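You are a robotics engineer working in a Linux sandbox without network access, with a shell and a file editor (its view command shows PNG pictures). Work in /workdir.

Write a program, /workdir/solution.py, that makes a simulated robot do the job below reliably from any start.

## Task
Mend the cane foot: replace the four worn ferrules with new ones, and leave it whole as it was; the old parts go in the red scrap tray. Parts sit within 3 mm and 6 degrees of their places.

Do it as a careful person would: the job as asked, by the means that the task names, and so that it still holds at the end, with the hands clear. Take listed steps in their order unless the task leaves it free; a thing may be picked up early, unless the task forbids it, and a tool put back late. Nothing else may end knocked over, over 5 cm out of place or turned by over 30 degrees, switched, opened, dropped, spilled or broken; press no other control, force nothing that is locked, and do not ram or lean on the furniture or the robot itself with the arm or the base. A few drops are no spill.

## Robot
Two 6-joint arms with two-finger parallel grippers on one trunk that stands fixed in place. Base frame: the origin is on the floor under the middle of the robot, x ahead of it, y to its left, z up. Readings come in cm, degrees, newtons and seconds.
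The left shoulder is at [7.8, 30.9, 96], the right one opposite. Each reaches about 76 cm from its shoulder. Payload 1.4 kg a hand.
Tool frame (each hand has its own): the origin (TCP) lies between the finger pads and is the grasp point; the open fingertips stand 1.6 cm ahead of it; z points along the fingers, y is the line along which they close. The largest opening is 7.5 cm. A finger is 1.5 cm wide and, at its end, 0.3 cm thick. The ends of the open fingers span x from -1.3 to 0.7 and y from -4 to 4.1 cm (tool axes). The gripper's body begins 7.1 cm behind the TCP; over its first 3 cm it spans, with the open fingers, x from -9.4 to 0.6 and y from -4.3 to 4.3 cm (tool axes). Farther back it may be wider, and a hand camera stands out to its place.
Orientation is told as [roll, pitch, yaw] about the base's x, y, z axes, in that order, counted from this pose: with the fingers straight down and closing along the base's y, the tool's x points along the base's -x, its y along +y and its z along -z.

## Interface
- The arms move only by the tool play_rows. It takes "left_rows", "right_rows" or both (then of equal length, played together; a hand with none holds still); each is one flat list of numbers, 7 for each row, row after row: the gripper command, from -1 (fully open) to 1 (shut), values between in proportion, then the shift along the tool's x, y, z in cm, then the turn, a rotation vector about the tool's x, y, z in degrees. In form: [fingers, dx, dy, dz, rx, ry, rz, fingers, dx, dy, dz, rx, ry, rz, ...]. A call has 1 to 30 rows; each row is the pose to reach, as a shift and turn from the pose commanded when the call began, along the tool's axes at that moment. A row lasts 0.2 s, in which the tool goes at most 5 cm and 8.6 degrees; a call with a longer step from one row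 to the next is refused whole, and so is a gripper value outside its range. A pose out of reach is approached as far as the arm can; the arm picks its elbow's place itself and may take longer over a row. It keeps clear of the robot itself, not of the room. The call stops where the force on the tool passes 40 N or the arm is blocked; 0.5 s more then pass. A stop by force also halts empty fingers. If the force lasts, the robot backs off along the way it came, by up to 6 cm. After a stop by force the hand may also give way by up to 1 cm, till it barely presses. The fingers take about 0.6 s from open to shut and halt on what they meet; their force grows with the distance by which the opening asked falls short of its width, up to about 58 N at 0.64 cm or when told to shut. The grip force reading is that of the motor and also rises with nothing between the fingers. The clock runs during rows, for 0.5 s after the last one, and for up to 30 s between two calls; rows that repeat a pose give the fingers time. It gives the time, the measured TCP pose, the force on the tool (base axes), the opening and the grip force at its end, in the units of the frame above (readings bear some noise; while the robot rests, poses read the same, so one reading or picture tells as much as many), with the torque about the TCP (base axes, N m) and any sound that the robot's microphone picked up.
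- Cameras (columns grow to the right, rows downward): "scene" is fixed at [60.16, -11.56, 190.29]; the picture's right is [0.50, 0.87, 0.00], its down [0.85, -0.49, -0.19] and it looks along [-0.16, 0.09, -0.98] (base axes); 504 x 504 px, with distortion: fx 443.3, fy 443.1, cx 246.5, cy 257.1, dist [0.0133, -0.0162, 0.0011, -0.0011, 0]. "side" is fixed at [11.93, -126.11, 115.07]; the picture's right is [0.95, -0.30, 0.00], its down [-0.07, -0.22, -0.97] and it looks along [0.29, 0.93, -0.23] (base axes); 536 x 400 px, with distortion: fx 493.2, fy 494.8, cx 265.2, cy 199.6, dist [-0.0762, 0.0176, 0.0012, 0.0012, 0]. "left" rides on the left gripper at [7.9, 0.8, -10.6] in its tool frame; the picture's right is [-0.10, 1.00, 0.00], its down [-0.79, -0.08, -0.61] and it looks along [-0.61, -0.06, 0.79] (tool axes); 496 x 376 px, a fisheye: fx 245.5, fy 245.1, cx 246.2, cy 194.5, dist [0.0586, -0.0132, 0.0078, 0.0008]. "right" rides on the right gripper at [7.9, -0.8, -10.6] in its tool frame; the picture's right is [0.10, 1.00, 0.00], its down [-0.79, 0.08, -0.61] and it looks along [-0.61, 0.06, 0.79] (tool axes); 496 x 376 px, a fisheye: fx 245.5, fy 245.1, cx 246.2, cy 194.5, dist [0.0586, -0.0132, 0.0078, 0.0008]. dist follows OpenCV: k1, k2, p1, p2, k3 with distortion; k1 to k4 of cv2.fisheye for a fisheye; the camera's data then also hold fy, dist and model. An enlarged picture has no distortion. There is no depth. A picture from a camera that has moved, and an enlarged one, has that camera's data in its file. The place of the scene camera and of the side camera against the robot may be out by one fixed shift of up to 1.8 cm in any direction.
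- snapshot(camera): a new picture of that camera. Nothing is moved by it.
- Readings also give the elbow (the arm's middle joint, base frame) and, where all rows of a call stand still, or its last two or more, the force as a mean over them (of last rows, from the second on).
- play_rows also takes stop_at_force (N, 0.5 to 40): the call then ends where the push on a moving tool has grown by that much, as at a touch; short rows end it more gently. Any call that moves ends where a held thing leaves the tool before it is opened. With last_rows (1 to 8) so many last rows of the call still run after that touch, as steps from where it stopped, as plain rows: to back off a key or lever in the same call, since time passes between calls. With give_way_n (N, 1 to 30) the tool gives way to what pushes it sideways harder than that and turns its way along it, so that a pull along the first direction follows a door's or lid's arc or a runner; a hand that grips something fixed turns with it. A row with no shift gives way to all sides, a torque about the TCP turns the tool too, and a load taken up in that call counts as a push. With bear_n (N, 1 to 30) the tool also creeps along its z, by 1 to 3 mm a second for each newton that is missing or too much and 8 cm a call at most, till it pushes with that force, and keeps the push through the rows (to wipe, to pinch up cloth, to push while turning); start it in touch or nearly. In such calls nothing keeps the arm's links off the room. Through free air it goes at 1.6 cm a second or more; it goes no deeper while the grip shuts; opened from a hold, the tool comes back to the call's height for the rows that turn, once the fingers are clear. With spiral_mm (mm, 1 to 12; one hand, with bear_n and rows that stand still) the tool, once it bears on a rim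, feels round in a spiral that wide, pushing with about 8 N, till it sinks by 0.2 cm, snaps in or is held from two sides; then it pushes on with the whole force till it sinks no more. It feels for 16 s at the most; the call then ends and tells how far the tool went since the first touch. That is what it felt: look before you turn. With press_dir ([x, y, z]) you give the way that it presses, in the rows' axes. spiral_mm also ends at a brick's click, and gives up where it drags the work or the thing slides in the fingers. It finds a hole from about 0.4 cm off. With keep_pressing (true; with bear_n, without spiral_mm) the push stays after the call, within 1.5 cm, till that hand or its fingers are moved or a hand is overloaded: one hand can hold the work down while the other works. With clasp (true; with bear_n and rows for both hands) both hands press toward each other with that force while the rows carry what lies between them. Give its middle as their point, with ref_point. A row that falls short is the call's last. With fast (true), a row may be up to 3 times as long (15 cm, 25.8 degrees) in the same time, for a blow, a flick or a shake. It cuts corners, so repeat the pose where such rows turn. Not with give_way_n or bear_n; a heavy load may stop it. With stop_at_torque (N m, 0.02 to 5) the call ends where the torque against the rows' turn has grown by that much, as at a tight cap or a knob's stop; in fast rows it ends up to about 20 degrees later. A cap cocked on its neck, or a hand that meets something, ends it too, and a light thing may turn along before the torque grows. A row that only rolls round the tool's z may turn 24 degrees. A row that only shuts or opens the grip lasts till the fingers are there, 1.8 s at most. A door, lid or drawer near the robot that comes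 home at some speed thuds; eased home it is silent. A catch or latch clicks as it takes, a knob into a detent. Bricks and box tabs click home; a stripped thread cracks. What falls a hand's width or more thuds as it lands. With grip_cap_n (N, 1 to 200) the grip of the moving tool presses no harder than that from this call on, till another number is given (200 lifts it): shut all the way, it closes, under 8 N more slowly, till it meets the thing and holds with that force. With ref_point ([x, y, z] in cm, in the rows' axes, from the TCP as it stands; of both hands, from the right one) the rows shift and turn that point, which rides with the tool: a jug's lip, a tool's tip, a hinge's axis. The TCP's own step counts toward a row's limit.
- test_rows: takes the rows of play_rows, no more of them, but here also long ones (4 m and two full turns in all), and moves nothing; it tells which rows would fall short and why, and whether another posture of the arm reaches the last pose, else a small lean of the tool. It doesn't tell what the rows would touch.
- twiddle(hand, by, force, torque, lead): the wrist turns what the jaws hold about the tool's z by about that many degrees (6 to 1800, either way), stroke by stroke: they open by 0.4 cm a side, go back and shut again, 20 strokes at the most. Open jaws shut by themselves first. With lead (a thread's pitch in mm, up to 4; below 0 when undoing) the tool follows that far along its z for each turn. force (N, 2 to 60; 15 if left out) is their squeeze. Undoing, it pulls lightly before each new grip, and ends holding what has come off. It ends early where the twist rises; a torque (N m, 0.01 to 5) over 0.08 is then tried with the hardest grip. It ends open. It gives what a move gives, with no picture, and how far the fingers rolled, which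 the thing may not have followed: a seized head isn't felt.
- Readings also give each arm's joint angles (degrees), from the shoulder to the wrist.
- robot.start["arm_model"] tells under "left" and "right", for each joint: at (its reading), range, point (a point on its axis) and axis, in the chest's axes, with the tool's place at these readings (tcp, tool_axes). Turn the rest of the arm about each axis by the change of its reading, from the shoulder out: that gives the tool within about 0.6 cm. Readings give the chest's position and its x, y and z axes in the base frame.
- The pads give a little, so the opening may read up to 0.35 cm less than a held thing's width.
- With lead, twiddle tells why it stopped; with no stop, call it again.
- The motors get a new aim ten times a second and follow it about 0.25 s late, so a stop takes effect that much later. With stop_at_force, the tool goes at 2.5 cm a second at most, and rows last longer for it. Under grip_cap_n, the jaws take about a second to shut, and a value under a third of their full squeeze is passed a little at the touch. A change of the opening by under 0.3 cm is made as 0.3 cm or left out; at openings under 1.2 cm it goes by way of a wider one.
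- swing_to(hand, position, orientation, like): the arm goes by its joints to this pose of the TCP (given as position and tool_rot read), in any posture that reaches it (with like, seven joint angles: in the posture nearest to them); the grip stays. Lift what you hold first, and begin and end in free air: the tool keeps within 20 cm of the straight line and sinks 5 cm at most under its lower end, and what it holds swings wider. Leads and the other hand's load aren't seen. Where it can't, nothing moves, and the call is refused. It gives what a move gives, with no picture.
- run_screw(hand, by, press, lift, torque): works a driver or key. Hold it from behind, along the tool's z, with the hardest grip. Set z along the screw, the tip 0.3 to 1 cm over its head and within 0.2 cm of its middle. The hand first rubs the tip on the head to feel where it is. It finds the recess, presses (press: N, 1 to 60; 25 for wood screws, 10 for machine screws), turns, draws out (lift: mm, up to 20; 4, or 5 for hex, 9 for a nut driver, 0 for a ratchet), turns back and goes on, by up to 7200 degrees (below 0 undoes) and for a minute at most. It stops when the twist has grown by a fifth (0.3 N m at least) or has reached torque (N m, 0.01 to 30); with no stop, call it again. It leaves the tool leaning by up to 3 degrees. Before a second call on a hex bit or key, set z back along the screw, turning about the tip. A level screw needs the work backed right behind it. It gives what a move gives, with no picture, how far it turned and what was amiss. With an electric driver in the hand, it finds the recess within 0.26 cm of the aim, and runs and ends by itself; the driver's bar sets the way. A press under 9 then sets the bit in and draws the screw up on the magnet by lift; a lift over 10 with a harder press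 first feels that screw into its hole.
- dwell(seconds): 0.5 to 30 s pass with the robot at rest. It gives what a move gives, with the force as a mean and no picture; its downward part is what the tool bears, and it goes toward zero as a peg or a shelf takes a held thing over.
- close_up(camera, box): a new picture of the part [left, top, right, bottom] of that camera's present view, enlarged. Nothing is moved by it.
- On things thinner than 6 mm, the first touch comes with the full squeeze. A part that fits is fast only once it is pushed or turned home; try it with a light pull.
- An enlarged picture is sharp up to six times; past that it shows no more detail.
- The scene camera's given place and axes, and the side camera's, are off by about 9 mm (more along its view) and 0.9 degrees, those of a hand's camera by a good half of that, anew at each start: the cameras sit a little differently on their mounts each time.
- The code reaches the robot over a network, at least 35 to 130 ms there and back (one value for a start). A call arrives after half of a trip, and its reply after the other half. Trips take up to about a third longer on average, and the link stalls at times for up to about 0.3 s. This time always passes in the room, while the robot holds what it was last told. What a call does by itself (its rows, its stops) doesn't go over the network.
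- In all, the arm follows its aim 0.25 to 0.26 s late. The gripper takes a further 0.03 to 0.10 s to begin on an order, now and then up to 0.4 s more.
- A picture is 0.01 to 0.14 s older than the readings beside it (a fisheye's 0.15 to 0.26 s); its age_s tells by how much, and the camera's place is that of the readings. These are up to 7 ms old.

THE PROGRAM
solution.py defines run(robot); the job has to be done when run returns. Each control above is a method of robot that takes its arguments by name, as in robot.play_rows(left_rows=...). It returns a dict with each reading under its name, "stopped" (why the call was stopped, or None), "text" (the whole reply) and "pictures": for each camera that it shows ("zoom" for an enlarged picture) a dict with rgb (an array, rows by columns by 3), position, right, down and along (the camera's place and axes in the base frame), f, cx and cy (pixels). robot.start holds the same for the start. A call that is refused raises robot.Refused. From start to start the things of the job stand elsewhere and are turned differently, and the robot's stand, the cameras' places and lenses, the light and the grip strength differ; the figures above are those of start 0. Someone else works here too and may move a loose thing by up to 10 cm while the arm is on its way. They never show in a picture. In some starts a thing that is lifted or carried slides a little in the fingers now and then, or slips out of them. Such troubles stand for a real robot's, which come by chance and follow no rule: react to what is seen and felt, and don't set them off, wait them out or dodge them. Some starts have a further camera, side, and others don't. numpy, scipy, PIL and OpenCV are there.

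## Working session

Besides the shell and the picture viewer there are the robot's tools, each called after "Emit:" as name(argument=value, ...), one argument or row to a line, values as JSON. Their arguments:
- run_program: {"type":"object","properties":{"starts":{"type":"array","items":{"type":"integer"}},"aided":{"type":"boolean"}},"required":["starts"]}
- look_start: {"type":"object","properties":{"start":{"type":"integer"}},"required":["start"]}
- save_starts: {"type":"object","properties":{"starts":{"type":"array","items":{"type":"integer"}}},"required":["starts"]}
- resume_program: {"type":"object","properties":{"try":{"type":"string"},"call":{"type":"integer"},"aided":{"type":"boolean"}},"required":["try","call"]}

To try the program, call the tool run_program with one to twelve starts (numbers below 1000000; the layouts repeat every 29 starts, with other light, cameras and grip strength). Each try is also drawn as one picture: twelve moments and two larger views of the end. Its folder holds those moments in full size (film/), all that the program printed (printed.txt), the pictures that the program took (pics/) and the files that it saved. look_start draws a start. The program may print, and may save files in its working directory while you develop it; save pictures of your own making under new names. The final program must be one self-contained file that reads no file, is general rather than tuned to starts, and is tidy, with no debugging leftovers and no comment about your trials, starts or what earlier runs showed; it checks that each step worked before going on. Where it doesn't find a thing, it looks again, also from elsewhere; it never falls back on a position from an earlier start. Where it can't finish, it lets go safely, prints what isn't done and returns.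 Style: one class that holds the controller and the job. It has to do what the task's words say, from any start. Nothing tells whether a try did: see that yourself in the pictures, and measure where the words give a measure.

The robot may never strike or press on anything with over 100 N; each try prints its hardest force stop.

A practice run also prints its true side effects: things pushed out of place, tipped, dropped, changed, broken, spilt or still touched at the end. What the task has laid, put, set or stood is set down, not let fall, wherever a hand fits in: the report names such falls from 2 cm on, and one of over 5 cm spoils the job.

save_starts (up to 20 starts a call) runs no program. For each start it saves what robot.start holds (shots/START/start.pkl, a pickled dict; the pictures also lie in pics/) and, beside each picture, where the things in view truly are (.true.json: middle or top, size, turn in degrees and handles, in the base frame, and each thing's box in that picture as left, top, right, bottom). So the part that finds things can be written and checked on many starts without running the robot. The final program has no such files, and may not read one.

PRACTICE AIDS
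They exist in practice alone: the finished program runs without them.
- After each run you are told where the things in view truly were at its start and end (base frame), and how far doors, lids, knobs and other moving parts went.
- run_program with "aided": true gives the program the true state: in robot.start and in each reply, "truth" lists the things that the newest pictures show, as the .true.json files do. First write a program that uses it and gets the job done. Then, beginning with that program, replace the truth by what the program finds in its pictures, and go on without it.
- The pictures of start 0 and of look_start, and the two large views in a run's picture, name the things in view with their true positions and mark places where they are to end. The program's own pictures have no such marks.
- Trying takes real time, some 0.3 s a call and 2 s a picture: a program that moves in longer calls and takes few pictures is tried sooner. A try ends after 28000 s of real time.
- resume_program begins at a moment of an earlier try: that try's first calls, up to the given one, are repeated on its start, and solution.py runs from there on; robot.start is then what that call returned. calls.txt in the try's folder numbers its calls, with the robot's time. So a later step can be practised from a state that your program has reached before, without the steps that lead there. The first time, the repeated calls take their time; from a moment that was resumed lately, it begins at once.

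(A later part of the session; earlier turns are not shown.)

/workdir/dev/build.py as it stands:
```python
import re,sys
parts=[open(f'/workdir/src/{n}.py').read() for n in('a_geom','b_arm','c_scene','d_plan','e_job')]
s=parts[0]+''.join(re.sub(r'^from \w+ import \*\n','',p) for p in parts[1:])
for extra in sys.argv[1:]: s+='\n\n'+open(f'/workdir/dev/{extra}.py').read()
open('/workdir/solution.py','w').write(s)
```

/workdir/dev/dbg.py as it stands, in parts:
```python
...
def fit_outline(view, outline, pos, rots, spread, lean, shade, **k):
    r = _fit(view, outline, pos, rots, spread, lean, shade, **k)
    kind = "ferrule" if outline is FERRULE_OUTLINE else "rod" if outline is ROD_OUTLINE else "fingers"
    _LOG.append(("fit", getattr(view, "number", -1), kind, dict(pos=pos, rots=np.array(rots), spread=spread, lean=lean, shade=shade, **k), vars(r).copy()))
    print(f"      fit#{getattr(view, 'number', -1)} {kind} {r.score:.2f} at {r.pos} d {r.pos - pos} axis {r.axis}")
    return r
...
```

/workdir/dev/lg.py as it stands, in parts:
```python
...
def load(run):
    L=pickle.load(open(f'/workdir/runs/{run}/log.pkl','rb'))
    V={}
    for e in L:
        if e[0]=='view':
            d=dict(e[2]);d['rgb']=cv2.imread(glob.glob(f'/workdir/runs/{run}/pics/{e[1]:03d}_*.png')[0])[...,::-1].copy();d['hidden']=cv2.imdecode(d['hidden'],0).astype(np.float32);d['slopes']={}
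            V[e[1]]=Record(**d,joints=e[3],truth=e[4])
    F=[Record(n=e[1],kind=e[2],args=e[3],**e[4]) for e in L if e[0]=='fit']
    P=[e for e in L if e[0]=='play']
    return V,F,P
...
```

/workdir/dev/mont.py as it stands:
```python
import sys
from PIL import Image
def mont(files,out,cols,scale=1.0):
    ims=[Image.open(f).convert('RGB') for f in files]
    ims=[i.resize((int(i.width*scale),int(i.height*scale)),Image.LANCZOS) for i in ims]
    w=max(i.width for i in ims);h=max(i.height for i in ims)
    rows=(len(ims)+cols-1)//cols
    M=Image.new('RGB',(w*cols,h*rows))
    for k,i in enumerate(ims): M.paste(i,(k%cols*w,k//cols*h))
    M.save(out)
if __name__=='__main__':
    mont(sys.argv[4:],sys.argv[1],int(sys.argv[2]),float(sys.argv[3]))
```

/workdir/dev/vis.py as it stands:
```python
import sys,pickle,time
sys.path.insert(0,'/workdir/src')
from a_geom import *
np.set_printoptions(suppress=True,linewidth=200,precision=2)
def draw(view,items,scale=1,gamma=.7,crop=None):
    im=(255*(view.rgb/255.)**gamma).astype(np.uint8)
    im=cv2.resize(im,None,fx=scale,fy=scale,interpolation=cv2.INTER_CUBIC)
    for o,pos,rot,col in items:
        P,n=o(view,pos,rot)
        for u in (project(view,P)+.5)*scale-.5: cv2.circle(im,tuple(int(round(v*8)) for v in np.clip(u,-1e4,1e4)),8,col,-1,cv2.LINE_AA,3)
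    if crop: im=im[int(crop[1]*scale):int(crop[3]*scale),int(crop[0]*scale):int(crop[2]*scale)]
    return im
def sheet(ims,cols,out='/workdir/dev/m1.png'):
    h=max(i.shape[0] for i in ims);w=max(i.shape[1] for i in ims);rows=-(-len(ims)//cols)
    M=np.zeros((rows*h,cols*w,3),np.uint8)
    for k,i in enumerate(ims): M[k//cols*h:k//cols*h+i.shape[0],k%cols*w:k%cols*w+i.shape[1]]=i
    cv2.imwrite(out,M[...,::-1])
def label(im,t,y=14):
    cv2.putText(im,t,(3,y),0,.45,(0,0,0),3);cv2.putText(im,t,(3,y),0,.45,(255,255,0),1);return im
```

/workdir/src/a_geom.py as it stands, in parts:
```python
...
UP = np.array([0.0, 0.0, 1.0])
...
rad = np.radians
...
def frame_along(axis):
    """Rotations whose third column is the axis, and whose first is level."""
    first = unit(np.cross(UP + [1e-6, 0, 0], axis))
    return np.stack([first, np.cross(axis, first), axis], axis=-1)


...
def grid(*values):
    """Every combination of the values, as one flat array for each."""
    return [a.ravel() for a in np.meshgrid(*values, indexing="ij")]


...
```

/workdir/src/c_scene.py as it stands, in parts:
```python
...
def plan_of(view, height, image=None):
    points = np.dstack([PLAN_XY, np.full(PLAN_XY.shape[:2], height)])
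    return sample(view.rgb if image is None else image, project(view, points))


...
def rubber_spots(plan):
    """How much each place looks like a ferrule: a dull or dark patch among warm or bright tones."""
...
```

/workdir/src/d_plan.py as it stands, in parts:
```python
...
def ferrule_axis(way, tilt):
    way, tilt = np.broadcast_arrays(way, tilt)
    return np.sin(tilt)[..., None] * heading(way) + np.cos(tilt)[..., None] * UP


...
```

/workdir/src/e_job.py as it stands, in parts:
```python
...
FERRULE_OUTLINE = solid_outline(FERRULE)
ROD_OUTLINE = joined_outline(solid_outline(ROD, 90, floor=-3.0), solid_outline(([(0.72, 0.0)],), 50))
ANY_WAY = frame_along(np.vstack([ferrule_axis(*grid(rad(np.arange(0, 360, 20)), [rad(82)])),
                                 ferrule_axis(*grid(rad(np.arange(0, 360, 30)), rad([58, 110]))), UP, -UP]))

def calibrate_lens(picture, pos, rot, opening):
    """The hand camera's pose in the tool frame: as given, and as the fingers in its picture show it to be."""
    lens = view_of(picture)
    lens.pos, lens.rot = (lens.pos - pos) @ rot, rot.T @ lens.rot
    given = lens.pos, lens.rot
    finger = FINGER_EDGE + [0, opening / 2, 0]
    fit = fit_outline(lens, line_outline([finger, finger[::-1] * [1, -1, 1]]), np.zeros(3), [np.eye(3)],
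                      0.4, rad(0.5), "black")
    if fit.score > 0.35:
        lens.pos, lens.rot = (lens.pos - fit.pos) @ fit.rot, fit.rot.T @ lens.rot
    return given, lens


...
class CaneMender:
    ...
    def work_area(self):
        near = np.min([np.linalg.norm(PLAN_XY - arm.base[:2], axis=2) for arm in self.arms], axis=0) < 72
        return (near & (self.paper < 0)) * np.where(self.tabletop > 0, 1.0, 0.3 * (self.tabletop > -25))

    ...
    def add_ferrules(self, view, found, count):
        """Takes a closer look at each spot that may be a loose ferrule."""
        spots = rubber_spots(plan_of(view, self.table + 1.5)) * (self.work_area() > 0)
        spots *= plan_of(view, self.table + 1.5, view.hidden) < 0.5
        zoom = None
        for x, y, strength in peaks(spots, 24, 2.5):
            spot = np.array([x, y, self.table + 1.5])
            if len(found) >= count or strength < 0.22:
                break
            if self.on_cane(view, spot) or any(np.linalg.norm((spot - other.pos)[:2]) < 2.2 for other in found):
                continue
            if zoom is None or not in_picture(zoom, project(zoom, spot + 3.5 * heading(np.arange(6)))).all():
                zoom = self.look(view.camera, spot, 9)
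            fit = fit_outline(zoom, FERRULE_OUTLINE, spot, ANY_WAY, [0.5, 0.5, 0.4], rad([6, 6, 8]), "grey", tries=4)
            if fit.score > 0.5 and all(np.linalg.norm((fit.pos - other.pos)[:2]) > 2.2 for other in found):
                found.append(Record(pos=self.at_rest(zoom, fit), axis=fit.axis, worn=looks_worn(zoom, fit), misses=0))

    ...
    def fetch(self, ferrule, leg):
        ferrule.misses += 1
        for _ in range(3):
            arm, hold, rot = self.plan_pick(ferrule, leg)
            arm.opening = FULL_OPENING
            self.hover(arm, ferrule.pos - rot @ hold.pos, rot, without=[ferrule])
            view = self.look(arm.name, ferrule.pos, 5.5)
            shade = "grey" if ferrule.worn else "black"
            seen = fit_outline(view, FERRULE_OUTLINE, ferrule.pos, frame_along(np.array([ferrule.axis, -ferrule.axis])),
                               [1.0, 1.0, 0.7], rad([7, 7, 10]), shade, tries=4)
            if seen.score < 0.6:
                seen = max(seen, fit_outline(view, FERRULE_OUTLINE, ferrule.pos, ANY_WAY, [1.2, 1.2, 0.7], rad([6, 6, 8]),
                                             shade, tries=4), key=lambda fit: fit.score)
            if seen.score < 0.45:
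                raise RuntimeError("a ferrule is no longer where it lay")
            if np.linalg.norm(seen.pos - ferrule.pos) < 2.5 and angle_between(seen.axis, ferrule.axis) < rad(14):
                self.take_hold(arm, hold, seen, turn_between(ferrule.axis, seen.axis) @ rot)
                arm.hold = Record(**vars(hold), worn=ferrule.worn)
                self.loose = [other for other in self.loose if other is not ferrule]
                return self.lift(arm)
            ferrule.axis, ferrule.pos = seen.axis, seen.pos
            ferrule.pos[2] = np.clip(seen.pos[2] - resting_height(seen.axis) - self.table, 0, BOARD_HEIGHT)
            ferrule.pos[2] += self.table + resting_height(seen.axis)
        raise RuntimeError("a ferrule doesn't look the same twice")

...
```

View /workdir/dev/m1.png

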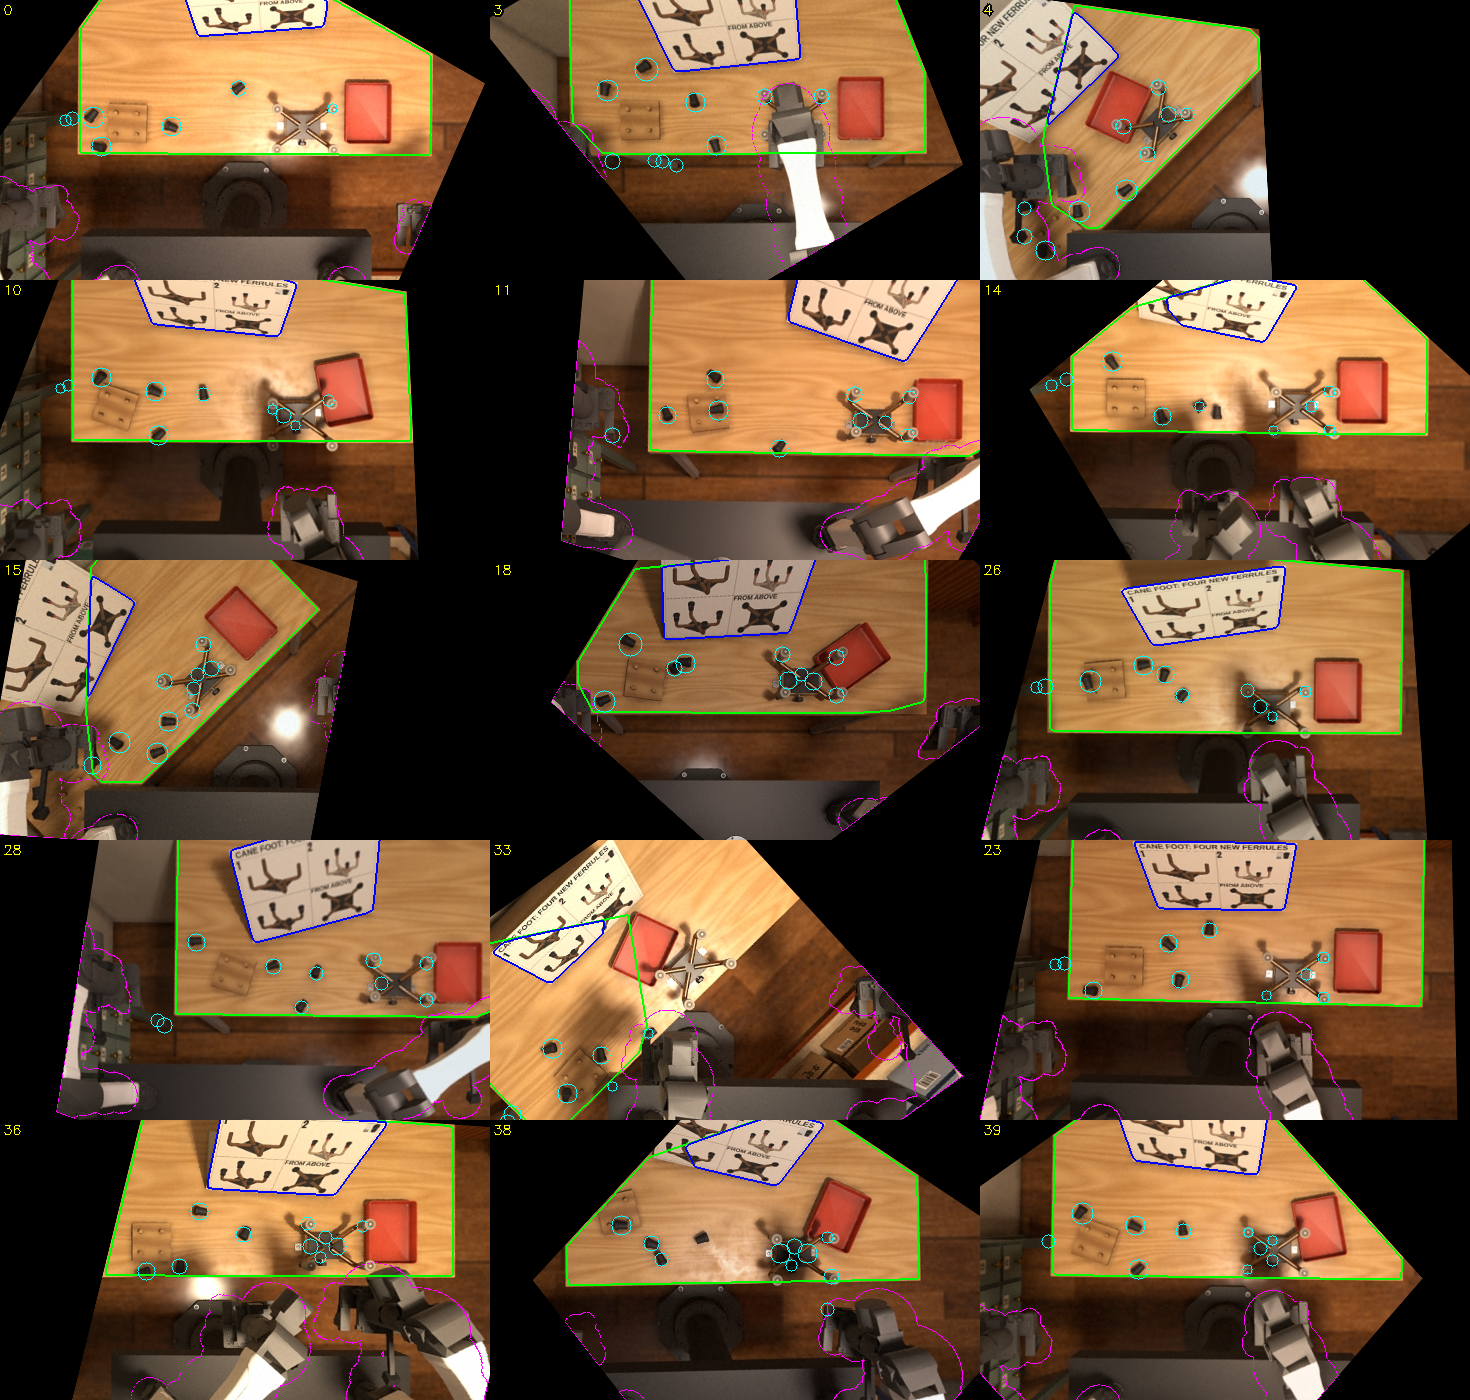

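```bash
cd /workdir; ls runs/007_start0/pics | grep png | head -50 | tr '\n' ' '; grep -n "close_up\|snapshot" runs/007_start0/calls.txt | head -24 | awk '{print $1,$4}' | tr '\n' ';'
```

```text
000_left.png 000_right.png 000_scene.png 000_side.png 004_scene.png 005_zoom.png 007_zoom.png 009_zoom.png 012_zoom.png 018_right.png 025_zoom.png 031_right.png 037_zoom.png 045_right.png 052_zoom.png 059_right.png 066_scene.png 067_zoom.png 068_zoom.png 069_zoom.png 070_zoom.png 071_zoom.png 072_zoom.png 073_zoom.png 076_zoom.png 080_scene.png 081_zoom.png 082_zoom.png 083_zoom.png 084_zoom.png 085_zoom.png 086_zoom.png 087_zoom.png 090_zoom.png 093_zoom.png 096_scene.png 097_zoom.png 098_zoom.png 099_zoom.png 100_zoom.png 101_zoom.png 102_zoom.png 103_zoom.png 106_zoom.png 109_scene.png 110_zoom.png 111_zoom.png 112_zoom.png 113_zoom.png 114_zoom.png 3:3 snapshot;4:4 close_up;6:6 close_up;8:8 close_up;10:10 close_up;15:15 snapshot;20:20 close_up;25:25 snapshot;30:30 close_up;36:36 snapshot;41:41 close_up;47:47 snapshot;52:52 snapshot;53:53 close_up;54:54 close_up;55:55 close_up;56:56 close_up;57:57 close_up;58:58 close_up;59:59 close_up;61:61 close_up;64:64 snapshot;65:65 close_up;66:66 close_up;
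```

```bash
cd /workdir; python - <<'E'
s=open('dev/lg.py').read()
s=s.replace("    V={}\n","    V={};files=sorted((f for f in glob.glob(f'/workdir/runs/{run}/pics/*.png') if '/000_' not in f),key=lambda f:int(f.split('/')[-1].split('_')[0]))\n")
s=s.replace("cv2.imread(glob.glob(f'/workdir/runs/{run}/pics/{e[1]:03d}_*.png')[0])","cv2.imread(files[len(V)])")
open('dev/lg.py','w').write(s)
E
cat > dev/pn.py <<'E'
import sys,glob
def pic(run,n):
    files=sorted((f for f in glob.glob(f'/workdir/runs/{run}/pics/*.png') if '/000_' not in f),key=lambda f:int(f.split('/')[-1].split('_')[0]))
    calls=[int(l.split()[0]) for l in open(f'/workdir/runs/{run}/calls.txt') if 'snapshot' in l or 'close_up' in l]
    return files[calls.index(n)]
if __name__=='__main__':
    for a in sys.argv[1:]:
        if '_' in a: run=a
        else: print(pic(run,int(a)))
E
python dev/mont.py dev/m1.png 4 0.65 $(python dev/pn.py 007_start0 53 54 55 57 58 61 10 15 007_start2 169 170 171 165) && echo ok
```

```text
ok
```

View /workdir/dev/m1.png

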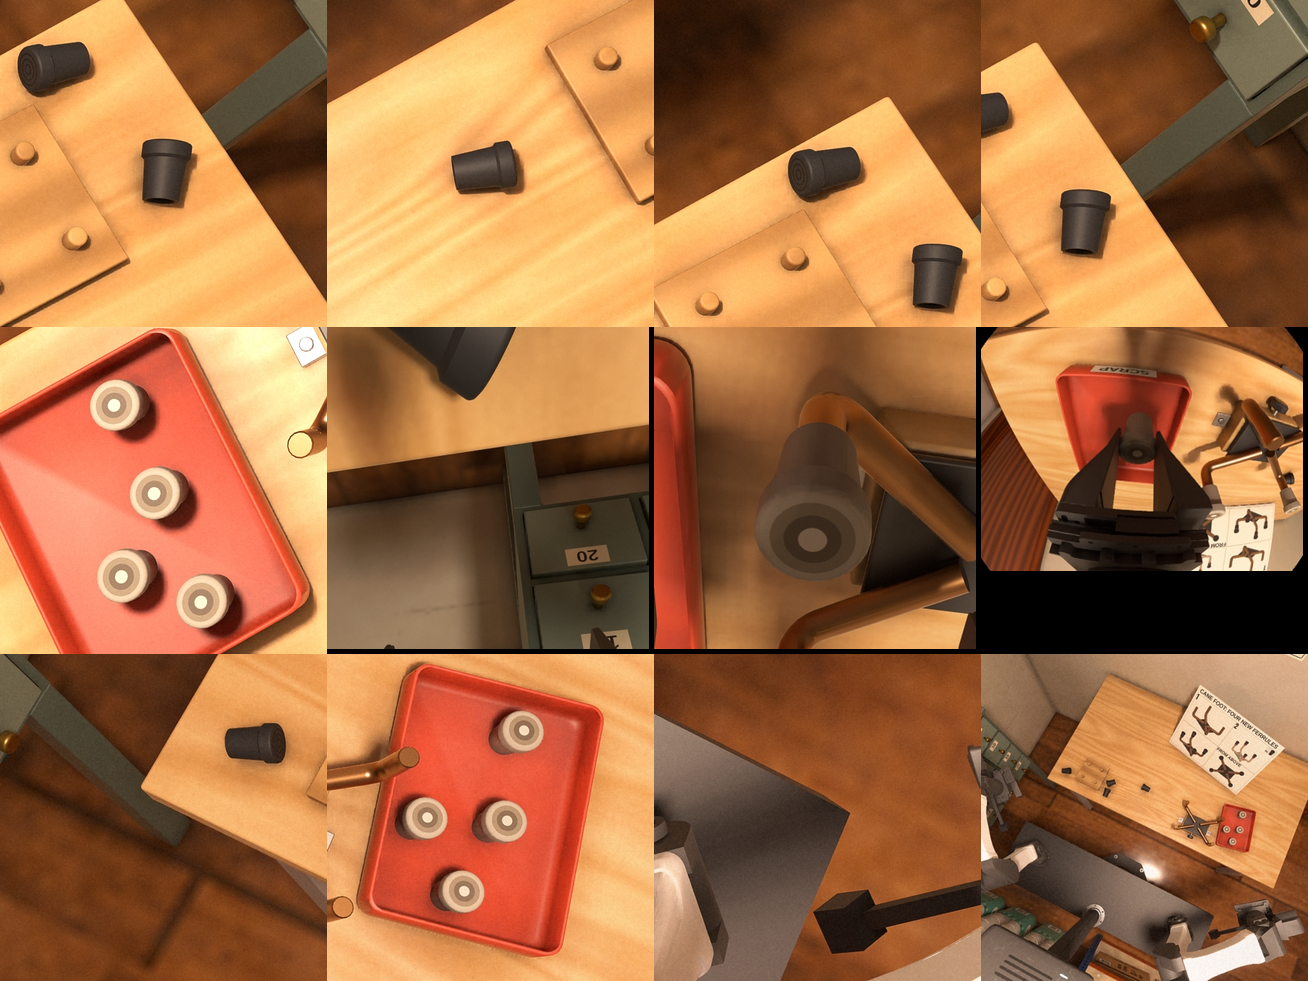

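```bash
cd /workdir; python - <<'E'
s=open('src/e_job.py').read()
a=s.index('ANY_WAY = ');b=s.index('def calibrate_lens')
s=s[:a]+'''LYING = rad(82)                             # between the vertical and the axis of a ferrule that lies flat


def fit_loose(view, pos, spread, shade):
    """A ferrule at rest near pos. An outline hardly tells a tilt, so lying flat or standing is preferred to leaning."""
    flat = frame_along(ferrule_axis(rad(np.arange(0, 360, 20)), LYING))
    leaning = frame_along(ferrule_axis(*grid(rad(np.arange(0, 360, 30)), rad([60, 105]))))
    kinds = ((flat, [2, 8, 0.01], 0.05), (frame_along(np.array([UP, -UP])), [2, 2, 0.01], 0.05), (leaning, [6, 8, 0.01], 0))
    fits = [(fit_outline(view, FERRULE_OUTLINE, pos, rots, spread, rad(lean), shade), bonus) for rots, lean, bonus in kinds]
    return max(fits, key=lambda pair: pair[0].rank + pair[1])[0]


'''+s[b:]
s=s.replace("[2, 8, 0.01], 0.05), (frame","[2, 2, 8], 0.05), (frame").replace("(leaning, [6, 8, 0.01], 0)","(leaning, [6, 6, 8], 0)")
s=s.replace('''        spots = rubber_spots(plan_of(view, self.table + 1.5)) * (self.work_area() > 0)
''','''        spots = rubber_spots(plan_of(view, self.table + 1.5)) * np.sqrt(self.work_area())
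''')
s=s.replace('''strength < 0.22:''','''strength < 0.16:''')
s=s.replace('''            fit = fit_outline(zoom, FERRULE_OUTLINE, spot, ANY_WAY, [0.5, 0.5, 0.4], rad([6, 6, 8]), "grey", tries=4)
            if fit.score > 0.5 and''','''            fit = fit_loose(zoom, spot, [0.5, 0.5, 0.4], "grey")
            if fit.score > 0.72 and''')
a=s.index('            shade = "grey" if ferrule.worn');b=s.index('                raise RuntimeError("a ferrule is no longer')
s=s[:a]+'''            seen = fit_loose(view, ferrule.pos, [1.0, 1.0, 0.7], "grey" if ferrule.worn else "black")
            if seen.score < 0.6:
'''+s[b:]
s=s.replace("rad(82)","LYING").replace("LYING = LYING ","LYING = rad(82) ")
open('src/e_job.py','w').write(s)
E
grep -n "LYING" src/e_job.py | head -3; sed -i 's/    _LOG.append(("fit", getattr/    if kind == "ferrule" and len(rots) > 1 and r.score < 0.5: return r\n    _LOG.append(("fit", getattr/' dev/dbg.py; python dev/build.py dbg; (timeout 500 python dev/mock.py 0 & timeout 500 python dev/mock.py 1; wait); grep -B3 -m2 Trying /tmp/mock_1.txt | cut -c1-200
```

```text
12:LYING = rad(82)                             # between the vertical and the axis of a ferrule that lies flat
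17:    flat = frame_along(ferrule_axis(rad(np.arange(0, 360, 20)), LYING))
482:        axes = ferrule_axis(way, LYING)
0 fitted 4 scrap 4 t 334 wall 34 relays 4 gap (-0.16, 'table', 282) ['fall -1.0', 'rim 0.72', 'fall -1.0'] [] ['done', 'done', 'done', 'done']
1 fitted 0 scrap 4 t 173 wall 107 relays 0 gap (1.1, 'cane', 41) [] ['a ferrule is no longer where it lay', 'a ferrule is no longer where it lay', 'a ferrule is no longer where it lay', 'a ferrule is no longer where it lay'] ['bare', 'bare', 'bare', 'bare']
plan_pick #56 t76 [13.71 48.74 76.61]
   -> left hold [-0.2  0.   2.1] [-0. -0. -1.] cpu 0.1
    57 t80 l at [14.14 48.38 83.73] t 8 az 148 miss [ 0.01 -0.1   0.07] F [0.0, 0.0, 0.0] w 7.5
Trying again, since a ferrule is no longer where it lay
--
plan_pick #69 t85 [13.94 49.   76.63]
   -> left hold [-0.2  0.   2.1] [-0. -0. -1.] cpu 0.1
    70 t89 l at [14.32 48.75 83.71] t 9 az 144 miss [-0.05  0.06  0.04] F [0.0, 0.0, 0.0] w 7.5
Trying again, since a ferrule is no longer where it lay
```

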